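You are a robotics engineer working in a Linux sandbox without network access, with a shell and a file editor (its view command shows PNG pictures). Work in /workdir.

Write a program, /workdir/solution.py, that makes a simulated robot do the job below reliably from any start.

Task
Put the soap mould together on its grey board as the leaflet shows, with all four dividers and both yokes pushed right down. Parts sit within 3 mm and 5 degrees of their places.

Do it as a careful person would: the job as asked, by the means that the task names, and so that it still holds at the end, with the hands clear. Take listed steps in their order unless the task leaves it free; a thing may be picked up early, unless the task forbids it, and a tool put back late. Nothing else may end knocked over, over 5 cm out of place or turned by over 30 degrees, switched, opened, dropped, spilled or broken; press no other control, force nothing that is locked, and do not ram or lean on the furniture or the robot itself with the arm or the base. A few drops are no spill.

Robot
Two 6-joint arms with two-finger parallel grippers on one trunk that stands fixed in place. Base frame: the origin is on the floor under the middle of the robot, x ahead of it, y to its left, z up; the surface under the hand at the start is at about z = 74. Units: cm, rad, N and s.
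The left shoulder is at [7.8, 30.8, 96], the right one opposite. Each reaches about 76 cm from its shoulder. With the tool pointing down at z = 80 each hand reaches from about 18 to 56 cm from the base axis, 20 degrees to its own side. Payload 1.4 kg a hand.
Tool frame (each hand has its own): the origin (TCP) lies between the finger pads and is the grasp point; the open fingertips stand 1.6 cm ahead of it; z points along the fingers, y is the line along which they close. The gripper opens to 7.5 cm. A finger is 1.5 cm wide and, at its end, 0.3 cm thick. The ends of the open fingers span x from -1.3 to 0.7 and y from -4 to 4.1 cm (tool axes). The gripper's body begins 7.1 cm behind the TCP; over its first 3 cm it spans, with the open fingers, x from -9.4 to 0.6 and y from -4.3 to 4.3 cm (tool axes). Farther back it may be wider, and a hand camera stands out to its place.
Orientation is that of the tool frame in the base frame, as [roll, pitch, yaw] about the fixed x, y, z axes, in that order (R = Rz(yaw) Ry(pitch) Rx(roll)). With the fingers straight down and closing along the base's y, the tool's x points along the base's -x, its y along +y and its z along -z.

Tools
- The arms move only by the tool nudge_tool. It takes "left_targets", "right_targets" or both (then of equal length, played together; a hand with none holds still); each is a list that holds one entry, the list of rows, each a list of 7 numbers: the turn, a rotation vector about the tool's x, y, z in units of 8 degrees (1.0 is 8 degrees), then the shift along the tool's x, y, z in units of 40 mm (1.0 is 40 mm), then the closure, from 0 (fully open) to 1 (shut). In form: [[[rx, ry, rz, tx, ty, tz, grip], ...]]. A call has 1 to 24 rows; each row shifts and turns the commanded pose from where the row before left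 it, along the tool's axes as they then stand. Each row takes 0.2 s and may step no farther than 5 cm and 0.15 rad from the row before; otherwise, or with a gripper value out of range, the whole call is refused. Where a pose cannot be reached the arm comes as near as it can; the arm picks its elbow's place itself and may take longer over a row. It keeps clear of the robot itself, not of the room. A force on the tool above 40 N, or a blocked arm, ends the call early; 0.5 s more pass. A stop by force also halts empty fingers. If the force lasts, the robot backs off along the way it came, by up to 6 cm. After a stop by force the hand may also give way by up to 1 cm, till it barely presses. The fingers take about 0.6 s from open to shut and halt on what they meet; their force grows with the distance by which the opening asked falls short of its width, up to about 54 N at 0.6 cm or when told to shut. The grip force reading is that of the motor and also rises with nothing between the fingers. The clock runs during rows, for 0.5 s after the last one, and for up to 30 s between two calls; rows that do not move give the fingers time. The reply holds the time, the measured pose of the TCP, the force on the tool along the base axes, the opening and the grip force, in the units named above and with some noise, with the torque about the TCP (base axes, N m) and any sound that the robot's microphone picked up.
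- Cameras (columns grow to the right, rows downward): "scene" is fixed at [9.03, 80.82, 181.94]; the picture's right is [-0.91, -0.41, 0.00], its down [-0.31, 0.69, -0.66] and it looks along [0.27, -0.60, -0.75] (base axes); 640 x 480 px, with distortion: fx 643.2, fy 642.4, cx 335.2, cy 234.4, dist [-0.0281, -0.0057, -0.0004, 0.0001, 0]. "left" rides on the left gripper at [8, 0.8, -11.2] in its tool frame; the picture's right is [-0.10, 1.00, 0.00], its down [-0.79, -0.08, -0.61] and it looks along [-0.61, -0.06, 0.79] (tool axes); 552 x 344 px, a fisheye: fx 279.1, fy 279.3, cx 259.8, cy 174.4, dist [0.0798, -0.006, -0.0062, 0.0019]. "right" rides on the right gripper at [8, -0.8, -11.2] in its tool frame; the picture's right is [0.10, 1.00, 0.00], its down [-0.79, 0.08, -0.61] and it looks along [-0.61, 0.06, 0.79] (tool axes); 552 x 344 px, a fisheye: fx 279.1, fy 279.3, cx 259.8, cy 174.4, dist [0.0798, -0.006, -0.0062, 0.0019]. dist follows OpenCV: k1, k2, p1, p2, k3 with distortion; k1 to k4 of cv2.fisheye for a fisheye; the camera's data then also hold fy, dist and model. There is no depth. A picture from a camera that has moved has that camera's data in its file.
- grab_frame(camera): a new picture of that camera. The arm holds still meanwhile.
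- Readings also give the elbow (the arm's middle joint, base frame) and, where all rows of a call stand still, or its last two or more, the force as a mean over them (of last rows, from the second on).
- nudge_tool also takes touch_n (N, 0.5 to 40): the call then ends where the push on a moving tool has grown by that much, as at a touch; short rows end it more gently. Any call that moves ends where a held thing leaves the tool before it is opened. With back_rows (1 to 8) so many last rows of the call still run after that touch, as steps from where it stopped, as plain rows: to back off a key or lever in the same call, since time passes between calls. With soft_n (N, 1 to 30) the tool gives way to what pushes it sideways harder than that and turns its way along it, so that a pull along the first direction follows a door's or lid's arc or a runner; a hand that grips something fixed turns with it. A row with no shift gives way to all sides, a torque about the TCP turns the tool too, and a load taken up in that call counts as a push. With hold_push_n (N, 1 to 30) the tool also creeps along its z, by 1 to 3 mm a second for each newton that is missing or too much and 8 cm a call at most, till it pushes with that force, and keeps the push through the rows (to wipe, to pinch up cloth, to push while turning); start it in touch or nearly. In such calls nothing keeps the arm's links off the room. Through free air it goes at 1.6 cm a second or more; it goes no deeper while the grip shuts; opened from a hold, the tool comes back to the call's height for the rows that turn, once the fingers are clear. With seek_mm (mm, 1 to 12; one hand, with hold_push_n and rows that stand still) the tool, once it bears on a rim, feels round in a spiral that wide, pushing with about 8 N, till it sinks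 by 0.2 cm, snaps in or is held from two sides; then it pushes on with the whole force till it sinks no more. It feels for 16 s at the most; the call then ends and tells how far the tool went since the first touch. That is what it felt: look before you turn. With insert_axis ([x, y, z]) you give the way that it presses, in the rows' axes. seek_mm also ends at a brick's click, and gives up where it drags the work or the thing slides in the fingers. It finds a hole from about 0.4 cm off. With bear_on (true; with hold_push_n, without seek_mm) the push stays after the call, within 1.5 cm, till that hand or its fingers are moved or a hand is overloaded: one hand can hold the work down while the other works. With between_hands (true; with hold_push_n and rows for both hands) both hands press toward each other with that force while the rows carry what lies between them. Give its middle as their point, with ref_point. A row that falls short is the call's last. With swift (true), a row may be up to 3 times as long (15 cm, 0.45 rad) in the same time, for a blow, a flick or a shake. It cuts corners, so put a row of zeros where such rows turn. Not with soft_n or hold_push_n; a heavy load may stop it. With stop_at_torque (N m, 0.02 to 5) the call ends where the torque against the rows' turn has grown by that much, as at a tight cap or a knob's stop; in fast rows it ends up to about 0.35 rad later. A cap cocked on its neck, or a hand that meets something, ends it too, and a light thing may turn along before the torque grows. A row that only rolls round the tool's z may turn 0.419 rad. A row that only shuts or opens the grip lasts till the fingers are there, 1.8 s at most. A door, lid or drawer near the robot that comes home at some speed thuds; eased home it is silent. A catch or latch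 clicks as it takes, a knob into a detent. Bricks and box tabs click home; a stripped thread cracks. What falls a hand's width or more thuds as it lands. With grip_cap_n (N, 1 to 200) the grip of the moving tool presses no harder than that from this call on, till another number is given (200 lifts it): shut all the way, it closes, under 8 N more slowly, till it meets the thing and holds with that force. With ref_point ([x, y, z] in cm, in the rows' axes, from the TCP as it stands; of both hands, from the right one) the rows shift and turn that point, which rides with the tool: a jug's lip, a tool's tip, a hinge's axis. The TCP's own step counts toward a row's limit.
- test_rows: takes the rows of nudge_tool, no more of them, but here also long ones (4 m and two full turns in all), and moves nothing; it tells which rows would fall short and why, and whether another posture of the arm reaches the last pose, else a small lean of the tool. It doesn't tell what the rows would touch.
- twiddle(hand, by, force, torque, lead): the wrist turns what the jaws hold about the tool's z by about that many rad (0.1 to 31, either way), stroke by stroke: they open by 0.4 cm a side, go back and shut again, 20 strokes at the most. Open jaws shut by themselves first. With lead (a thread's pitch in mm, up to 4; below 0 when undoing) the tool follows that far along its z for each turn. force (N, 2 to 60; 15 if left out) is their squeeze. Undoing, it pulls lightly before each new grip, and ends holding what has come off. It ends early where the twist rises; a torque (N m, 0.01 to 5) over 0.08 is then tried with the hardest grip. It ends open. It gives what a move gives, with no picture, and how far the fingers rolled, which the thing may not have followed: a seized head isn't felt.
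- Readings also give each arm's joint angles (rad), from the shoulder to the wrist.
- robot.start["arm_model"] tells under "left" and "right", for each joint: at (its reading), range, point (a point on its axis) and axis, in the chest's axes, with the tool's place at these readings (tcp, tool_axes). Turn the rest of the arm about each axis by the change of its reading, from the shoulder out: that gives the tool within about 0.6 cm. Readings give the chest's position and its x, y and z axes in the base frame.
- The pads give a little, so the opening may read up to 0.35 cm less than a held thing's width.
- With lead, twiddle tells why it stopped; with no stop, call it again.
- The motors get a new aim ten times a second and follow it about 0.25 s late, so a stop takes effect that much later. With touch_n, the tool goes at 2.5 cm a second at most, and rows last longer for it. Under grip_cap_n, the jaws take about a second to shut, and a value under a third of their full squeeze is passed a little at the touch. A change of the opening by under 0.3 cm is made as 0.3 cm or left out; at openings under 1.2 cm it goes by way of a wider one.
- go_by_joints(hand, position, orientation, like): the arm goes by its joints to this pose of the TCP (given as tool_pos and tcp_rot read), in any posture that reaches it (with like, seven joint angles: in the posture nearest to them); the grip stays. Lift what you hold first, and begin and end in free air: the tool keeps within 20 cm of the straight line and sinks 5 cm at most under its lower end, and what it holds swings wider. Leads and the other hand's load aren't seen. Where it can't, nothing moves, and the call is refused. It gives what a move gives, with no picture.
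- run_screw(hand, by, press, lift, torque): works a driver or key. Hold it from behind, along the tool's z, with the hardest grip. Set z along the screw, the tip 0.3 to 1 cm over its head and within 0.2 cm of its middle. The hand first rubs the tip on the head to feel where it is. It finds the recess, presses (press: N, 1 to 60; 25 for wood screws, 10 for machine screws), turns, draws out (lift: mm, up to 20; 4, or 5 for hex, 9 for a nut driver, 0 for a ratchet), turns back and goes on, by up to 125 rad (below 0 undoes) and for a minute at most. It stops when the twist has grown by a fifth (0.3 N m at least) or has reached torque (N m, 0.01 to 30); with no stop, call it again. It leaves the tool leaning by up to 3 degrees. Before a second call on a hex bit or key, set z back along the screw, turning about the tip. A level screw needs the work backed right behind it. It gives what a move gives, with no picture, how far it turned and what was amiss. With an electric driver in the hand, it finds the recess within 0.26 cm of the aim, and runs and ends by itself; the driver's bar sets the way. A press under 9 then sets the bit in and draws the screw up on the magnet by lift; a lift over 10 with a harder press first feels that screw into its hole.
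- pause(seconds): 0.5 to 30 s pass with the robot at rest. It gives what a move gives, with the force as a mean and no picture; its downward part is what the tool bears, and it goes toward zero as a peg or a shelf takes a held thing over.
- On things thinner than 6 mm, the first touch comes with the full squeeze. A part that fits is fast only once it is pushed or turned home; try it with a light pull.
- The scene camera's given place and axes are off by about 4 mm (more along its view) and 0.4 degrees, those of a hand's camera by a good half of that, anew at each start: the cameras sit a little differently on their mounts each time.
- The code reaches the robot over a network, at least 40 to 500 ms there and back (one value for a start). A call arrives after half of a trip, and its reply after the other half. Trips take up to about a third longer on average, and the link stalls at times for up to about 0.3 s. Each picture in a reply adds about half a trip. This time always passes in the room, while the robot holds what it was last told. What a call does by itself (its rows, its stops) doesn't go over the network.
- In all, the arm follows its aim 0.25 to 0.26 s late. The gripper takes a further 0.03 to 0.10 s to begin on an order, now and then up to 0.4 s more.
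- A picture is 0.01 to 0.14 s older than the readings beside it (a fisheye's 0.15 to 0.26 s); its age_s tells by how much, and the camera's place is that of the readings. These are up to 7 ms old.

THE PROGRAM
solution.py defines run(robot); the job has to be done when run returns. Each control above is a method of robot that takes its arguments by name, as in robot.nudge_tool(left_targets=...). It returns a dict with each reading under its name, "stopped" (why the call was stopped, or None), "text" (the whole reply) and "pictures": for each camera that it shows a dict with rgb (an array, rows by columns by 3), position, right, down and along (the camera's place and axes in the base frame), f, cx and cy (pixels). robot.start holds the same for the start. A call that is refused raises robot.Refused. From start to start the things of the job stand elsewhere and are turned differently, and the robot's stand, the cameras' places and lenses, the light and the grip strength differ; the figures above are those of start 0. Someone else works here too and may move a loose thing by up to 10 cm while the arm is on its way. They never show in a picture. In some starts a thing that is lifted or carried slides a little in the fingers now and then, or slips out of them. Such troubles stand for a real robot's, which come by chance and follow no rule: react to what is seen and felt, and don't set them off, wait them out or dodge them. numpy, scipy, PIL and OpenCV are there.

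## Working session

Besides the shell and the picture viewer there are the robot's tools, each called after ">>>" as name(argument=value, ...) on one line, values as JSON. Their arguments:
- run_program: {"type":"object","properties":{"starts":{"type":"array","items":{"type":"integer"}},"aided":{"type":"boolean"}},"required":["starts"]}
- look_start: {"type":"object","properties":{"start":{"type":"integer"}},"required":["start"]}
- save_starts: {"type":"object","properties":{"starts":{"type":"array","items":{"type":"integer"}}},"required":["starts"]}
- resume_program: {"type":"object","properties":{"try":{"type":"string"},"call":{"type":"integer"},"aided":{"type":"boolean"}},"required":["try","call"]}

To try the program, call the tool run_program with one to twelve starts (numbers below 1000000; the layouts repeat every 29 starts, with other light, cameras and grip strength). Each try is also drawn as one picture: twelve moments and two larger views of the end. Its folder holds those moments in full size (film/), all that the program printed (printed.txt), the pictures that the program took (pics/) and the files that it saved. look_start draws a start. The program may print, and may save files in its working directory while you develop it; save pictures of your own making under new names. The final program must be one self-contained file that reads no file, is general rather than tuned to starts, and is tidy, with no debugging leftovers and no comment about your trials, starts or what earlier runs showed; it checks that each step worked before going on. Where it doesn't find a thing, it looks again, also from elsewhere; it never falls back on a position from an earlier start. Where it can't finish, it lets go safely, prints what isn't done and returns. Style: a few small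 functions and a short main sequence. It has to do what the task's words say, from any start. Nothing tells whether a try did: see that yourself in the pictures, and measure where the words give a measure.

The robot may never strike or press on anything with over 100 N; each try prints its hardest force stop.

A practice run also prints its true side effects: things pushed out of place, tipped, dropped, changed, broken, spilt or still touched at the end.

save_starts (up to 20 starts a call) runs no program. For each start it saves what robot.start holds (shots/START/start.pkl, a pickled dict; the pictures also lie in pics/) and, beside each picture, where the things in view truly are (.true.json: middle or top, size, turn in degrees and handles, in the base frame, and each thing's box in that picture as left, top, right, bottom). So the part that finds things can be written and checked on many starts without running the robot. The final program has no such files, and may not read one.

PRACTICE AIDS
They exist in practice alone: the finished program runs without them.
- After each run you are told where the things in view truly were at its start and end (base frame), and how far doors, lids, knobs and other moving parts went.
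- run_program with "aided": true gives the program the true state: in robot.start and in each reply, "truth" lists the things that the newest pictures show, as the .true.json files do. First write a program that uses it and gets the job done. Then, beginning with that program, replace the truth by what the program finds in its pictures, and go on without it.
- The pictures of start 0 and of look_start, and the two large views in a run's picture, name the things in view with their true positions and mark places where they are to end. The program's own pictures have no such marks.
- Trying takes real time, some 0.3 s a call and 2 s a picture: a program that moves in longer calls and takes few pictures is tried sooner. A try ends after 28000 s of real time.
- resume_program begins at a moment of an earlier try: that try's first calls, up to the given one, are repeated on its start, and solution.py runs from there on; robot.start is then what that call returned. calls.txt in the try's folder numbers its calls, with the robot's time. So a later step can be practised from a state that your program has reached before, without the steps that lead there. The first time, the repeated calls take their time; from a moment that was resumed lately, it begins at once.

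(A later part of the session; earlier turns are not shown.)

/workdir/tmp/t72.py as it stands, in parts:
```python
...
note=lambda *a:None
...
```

View /workdir/tmp/a.png

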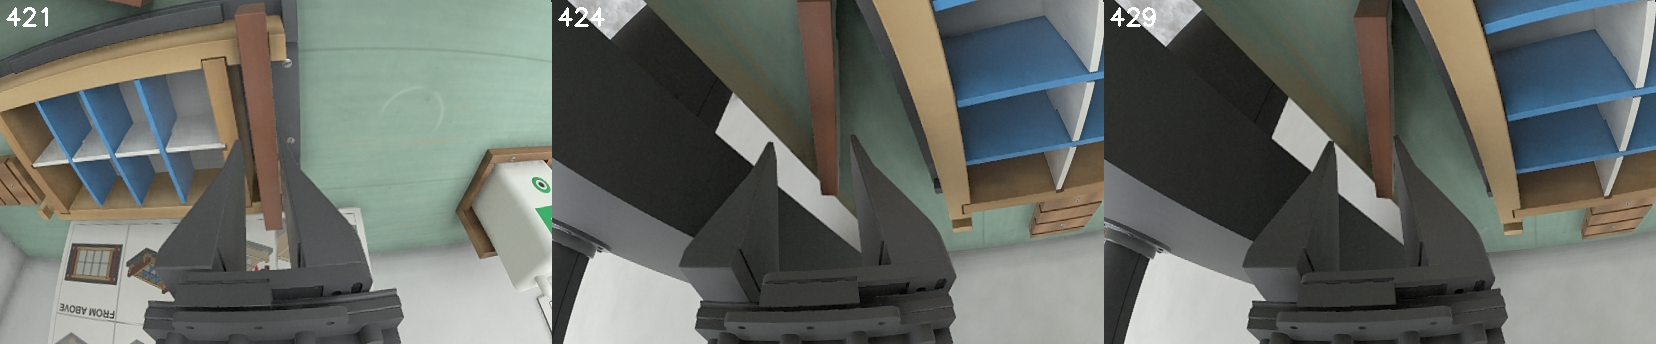

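View /workdir/runs/037_start264/film.png

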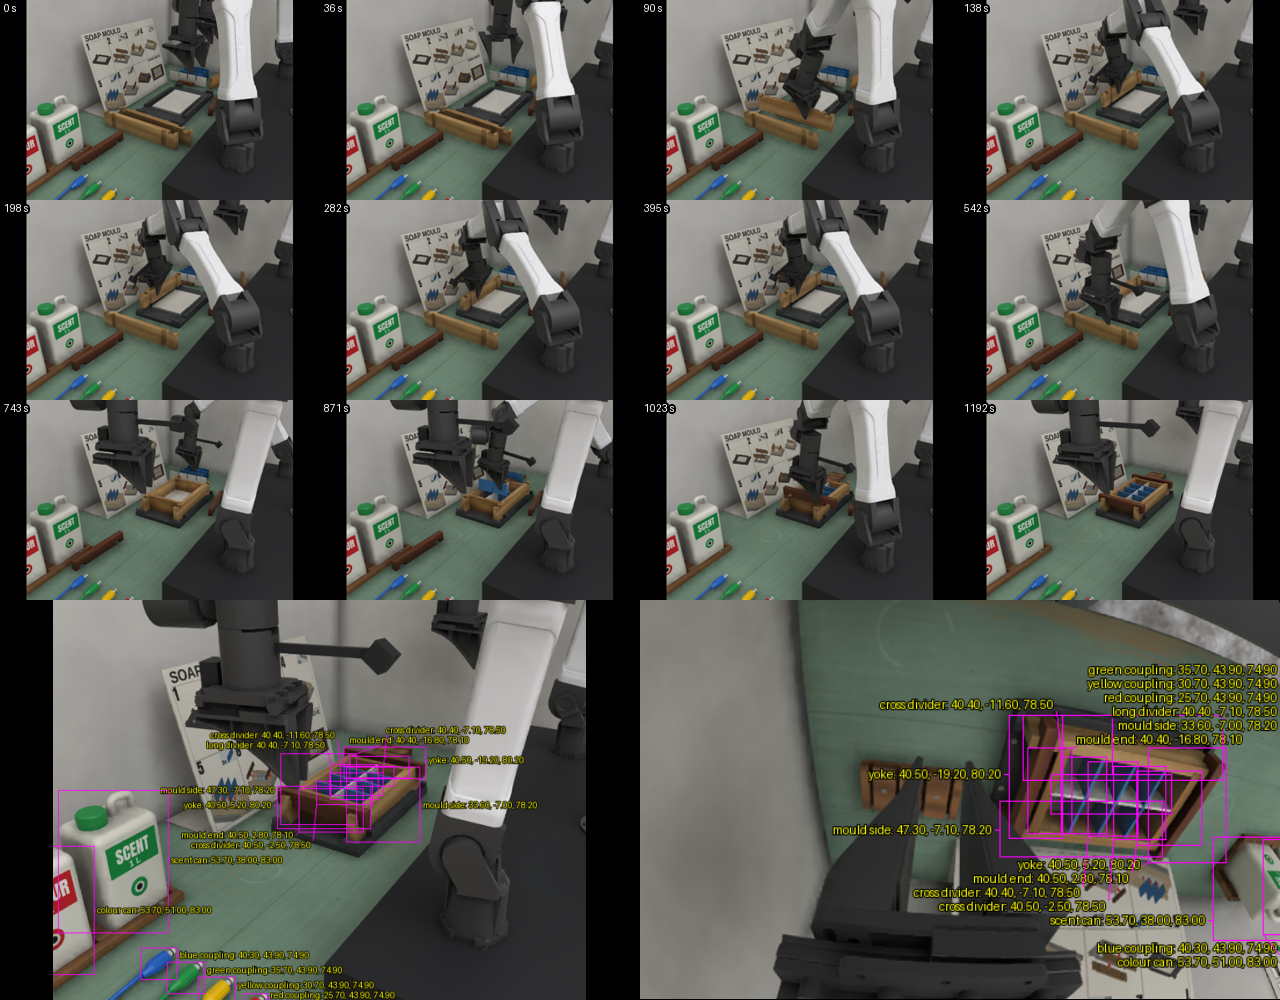

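```bash
cd /workdir && cat > solution.py <<'E'
def run(robot):
    print([l for l in robot.start['text'].split('\n') if not l.startswith(('right_', 'chest'))])
E
```

```text
(no output)
```

>>> resume_program(try="037_start272", call=425)

```text
start 272: the program ran to its end; ended at 690 s after 0 calls; force stops 0; side effects: none; picture: runs/038_start272/film.png
truly, at the start (base frame, cm): mould side middle [34.4, 16.1, 76.8], turned 169.0 degrees; mould end middle [26.2, -33.8, 76.7], turned -3.0 degrees; yoke middle [31.4, 35.6, 75.5], turned -102.0 degrees; mould side middle [31.0, 25.3, 76.8], turned 179.0 degrees; mould end middle [32.5, -34.5, 76.7], turned -13.0 degrees; yoke middle [21.0, -5.4, 75.5], turned -25.0 degrees; long divider middle [42.0, -23.3, 76.9], turned 0.0 degrees; cross divider middle [42.0, -27.1, 76.9], turned -90.0 degrees; cross divider middle [42.0, -30.9, 76.9], turned -90.0 degrees; cross divider middle [42.0, -34.7, 76.9], turned -90.0 degrees; leaflet middle [57.6, 0.0, 88.7], turned -90.0 degrees; scent can middle [48.7, 43.0, 83.0], turned -90.0 degrees
truly, at the end (base frame, cm): mould side middle [42.4, -2.0, 78.2], turned -90.0 degrees; mould end middle [35.5, -11.8, 78.1], turned -90.0 degrees; yoke middle [35.6, 10.2, 80.2], turned -90.0 degrees; mould side middle [28.6, -2.0, 78.2], turned 90.0 degrees; mould end middle [35.5, 7.7, 78.1], turned 90.0 degrees; yoke middle [21.0, -5.4, 75.5], turned -25.0 degrees; long divider middle [35.4, -2.1, 78.5], turned 90.0 degrees; cross divider middle [35.4, -6.5, 78.5], turned -90.0 degrees; cross divider middle [35.5, -2.0, 78.5], turned -90.0 degrees; cross divider middle [35.5, 2.4, 78.5], turned -90.0 degrees; leaflet middle [57.6, 0.0, 88.7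], turned -90.0 degrees
['t: 690.1', 'left_tool_pos: [22.62, -2.39, 78.09]', 'left_tcp_rot: [-2.986, 0.264, 1.194]', 'left_ft_force: [0.2, 0.0, 2.4]', 'left_torque: [0.09, 0.01, 0.03]', 'left_gripper_width: 4.02', 'left_grip_force: 0.0', 'left_joint angles: [1.051, 0.632, 0.0, 1.806, 0.661, 1.269, -0.909]', 'left_elbow: [14.7, 14.69, 117.31]', "left hand out of reach, approached as far as the arm can: row 6 (row 6: the arm would meet the robot's body; short by 1.0 cm and 0.0 rad)", "left joints allow a turn about the tool's z of: [0.0, -3.142]"]
```

```bash
cd /workdir && cp tmp/final_034.py solution.py && cmp solution.py runs/037_start274/solution.py && echo "restored: solution.py is the tested file"; wc -l solution.py; grep -c "note(\|# dev\|open(\|pickle\|truth" solution.py
```

```text
restored: solution.py is the tested file
1497 solution.py
0
```

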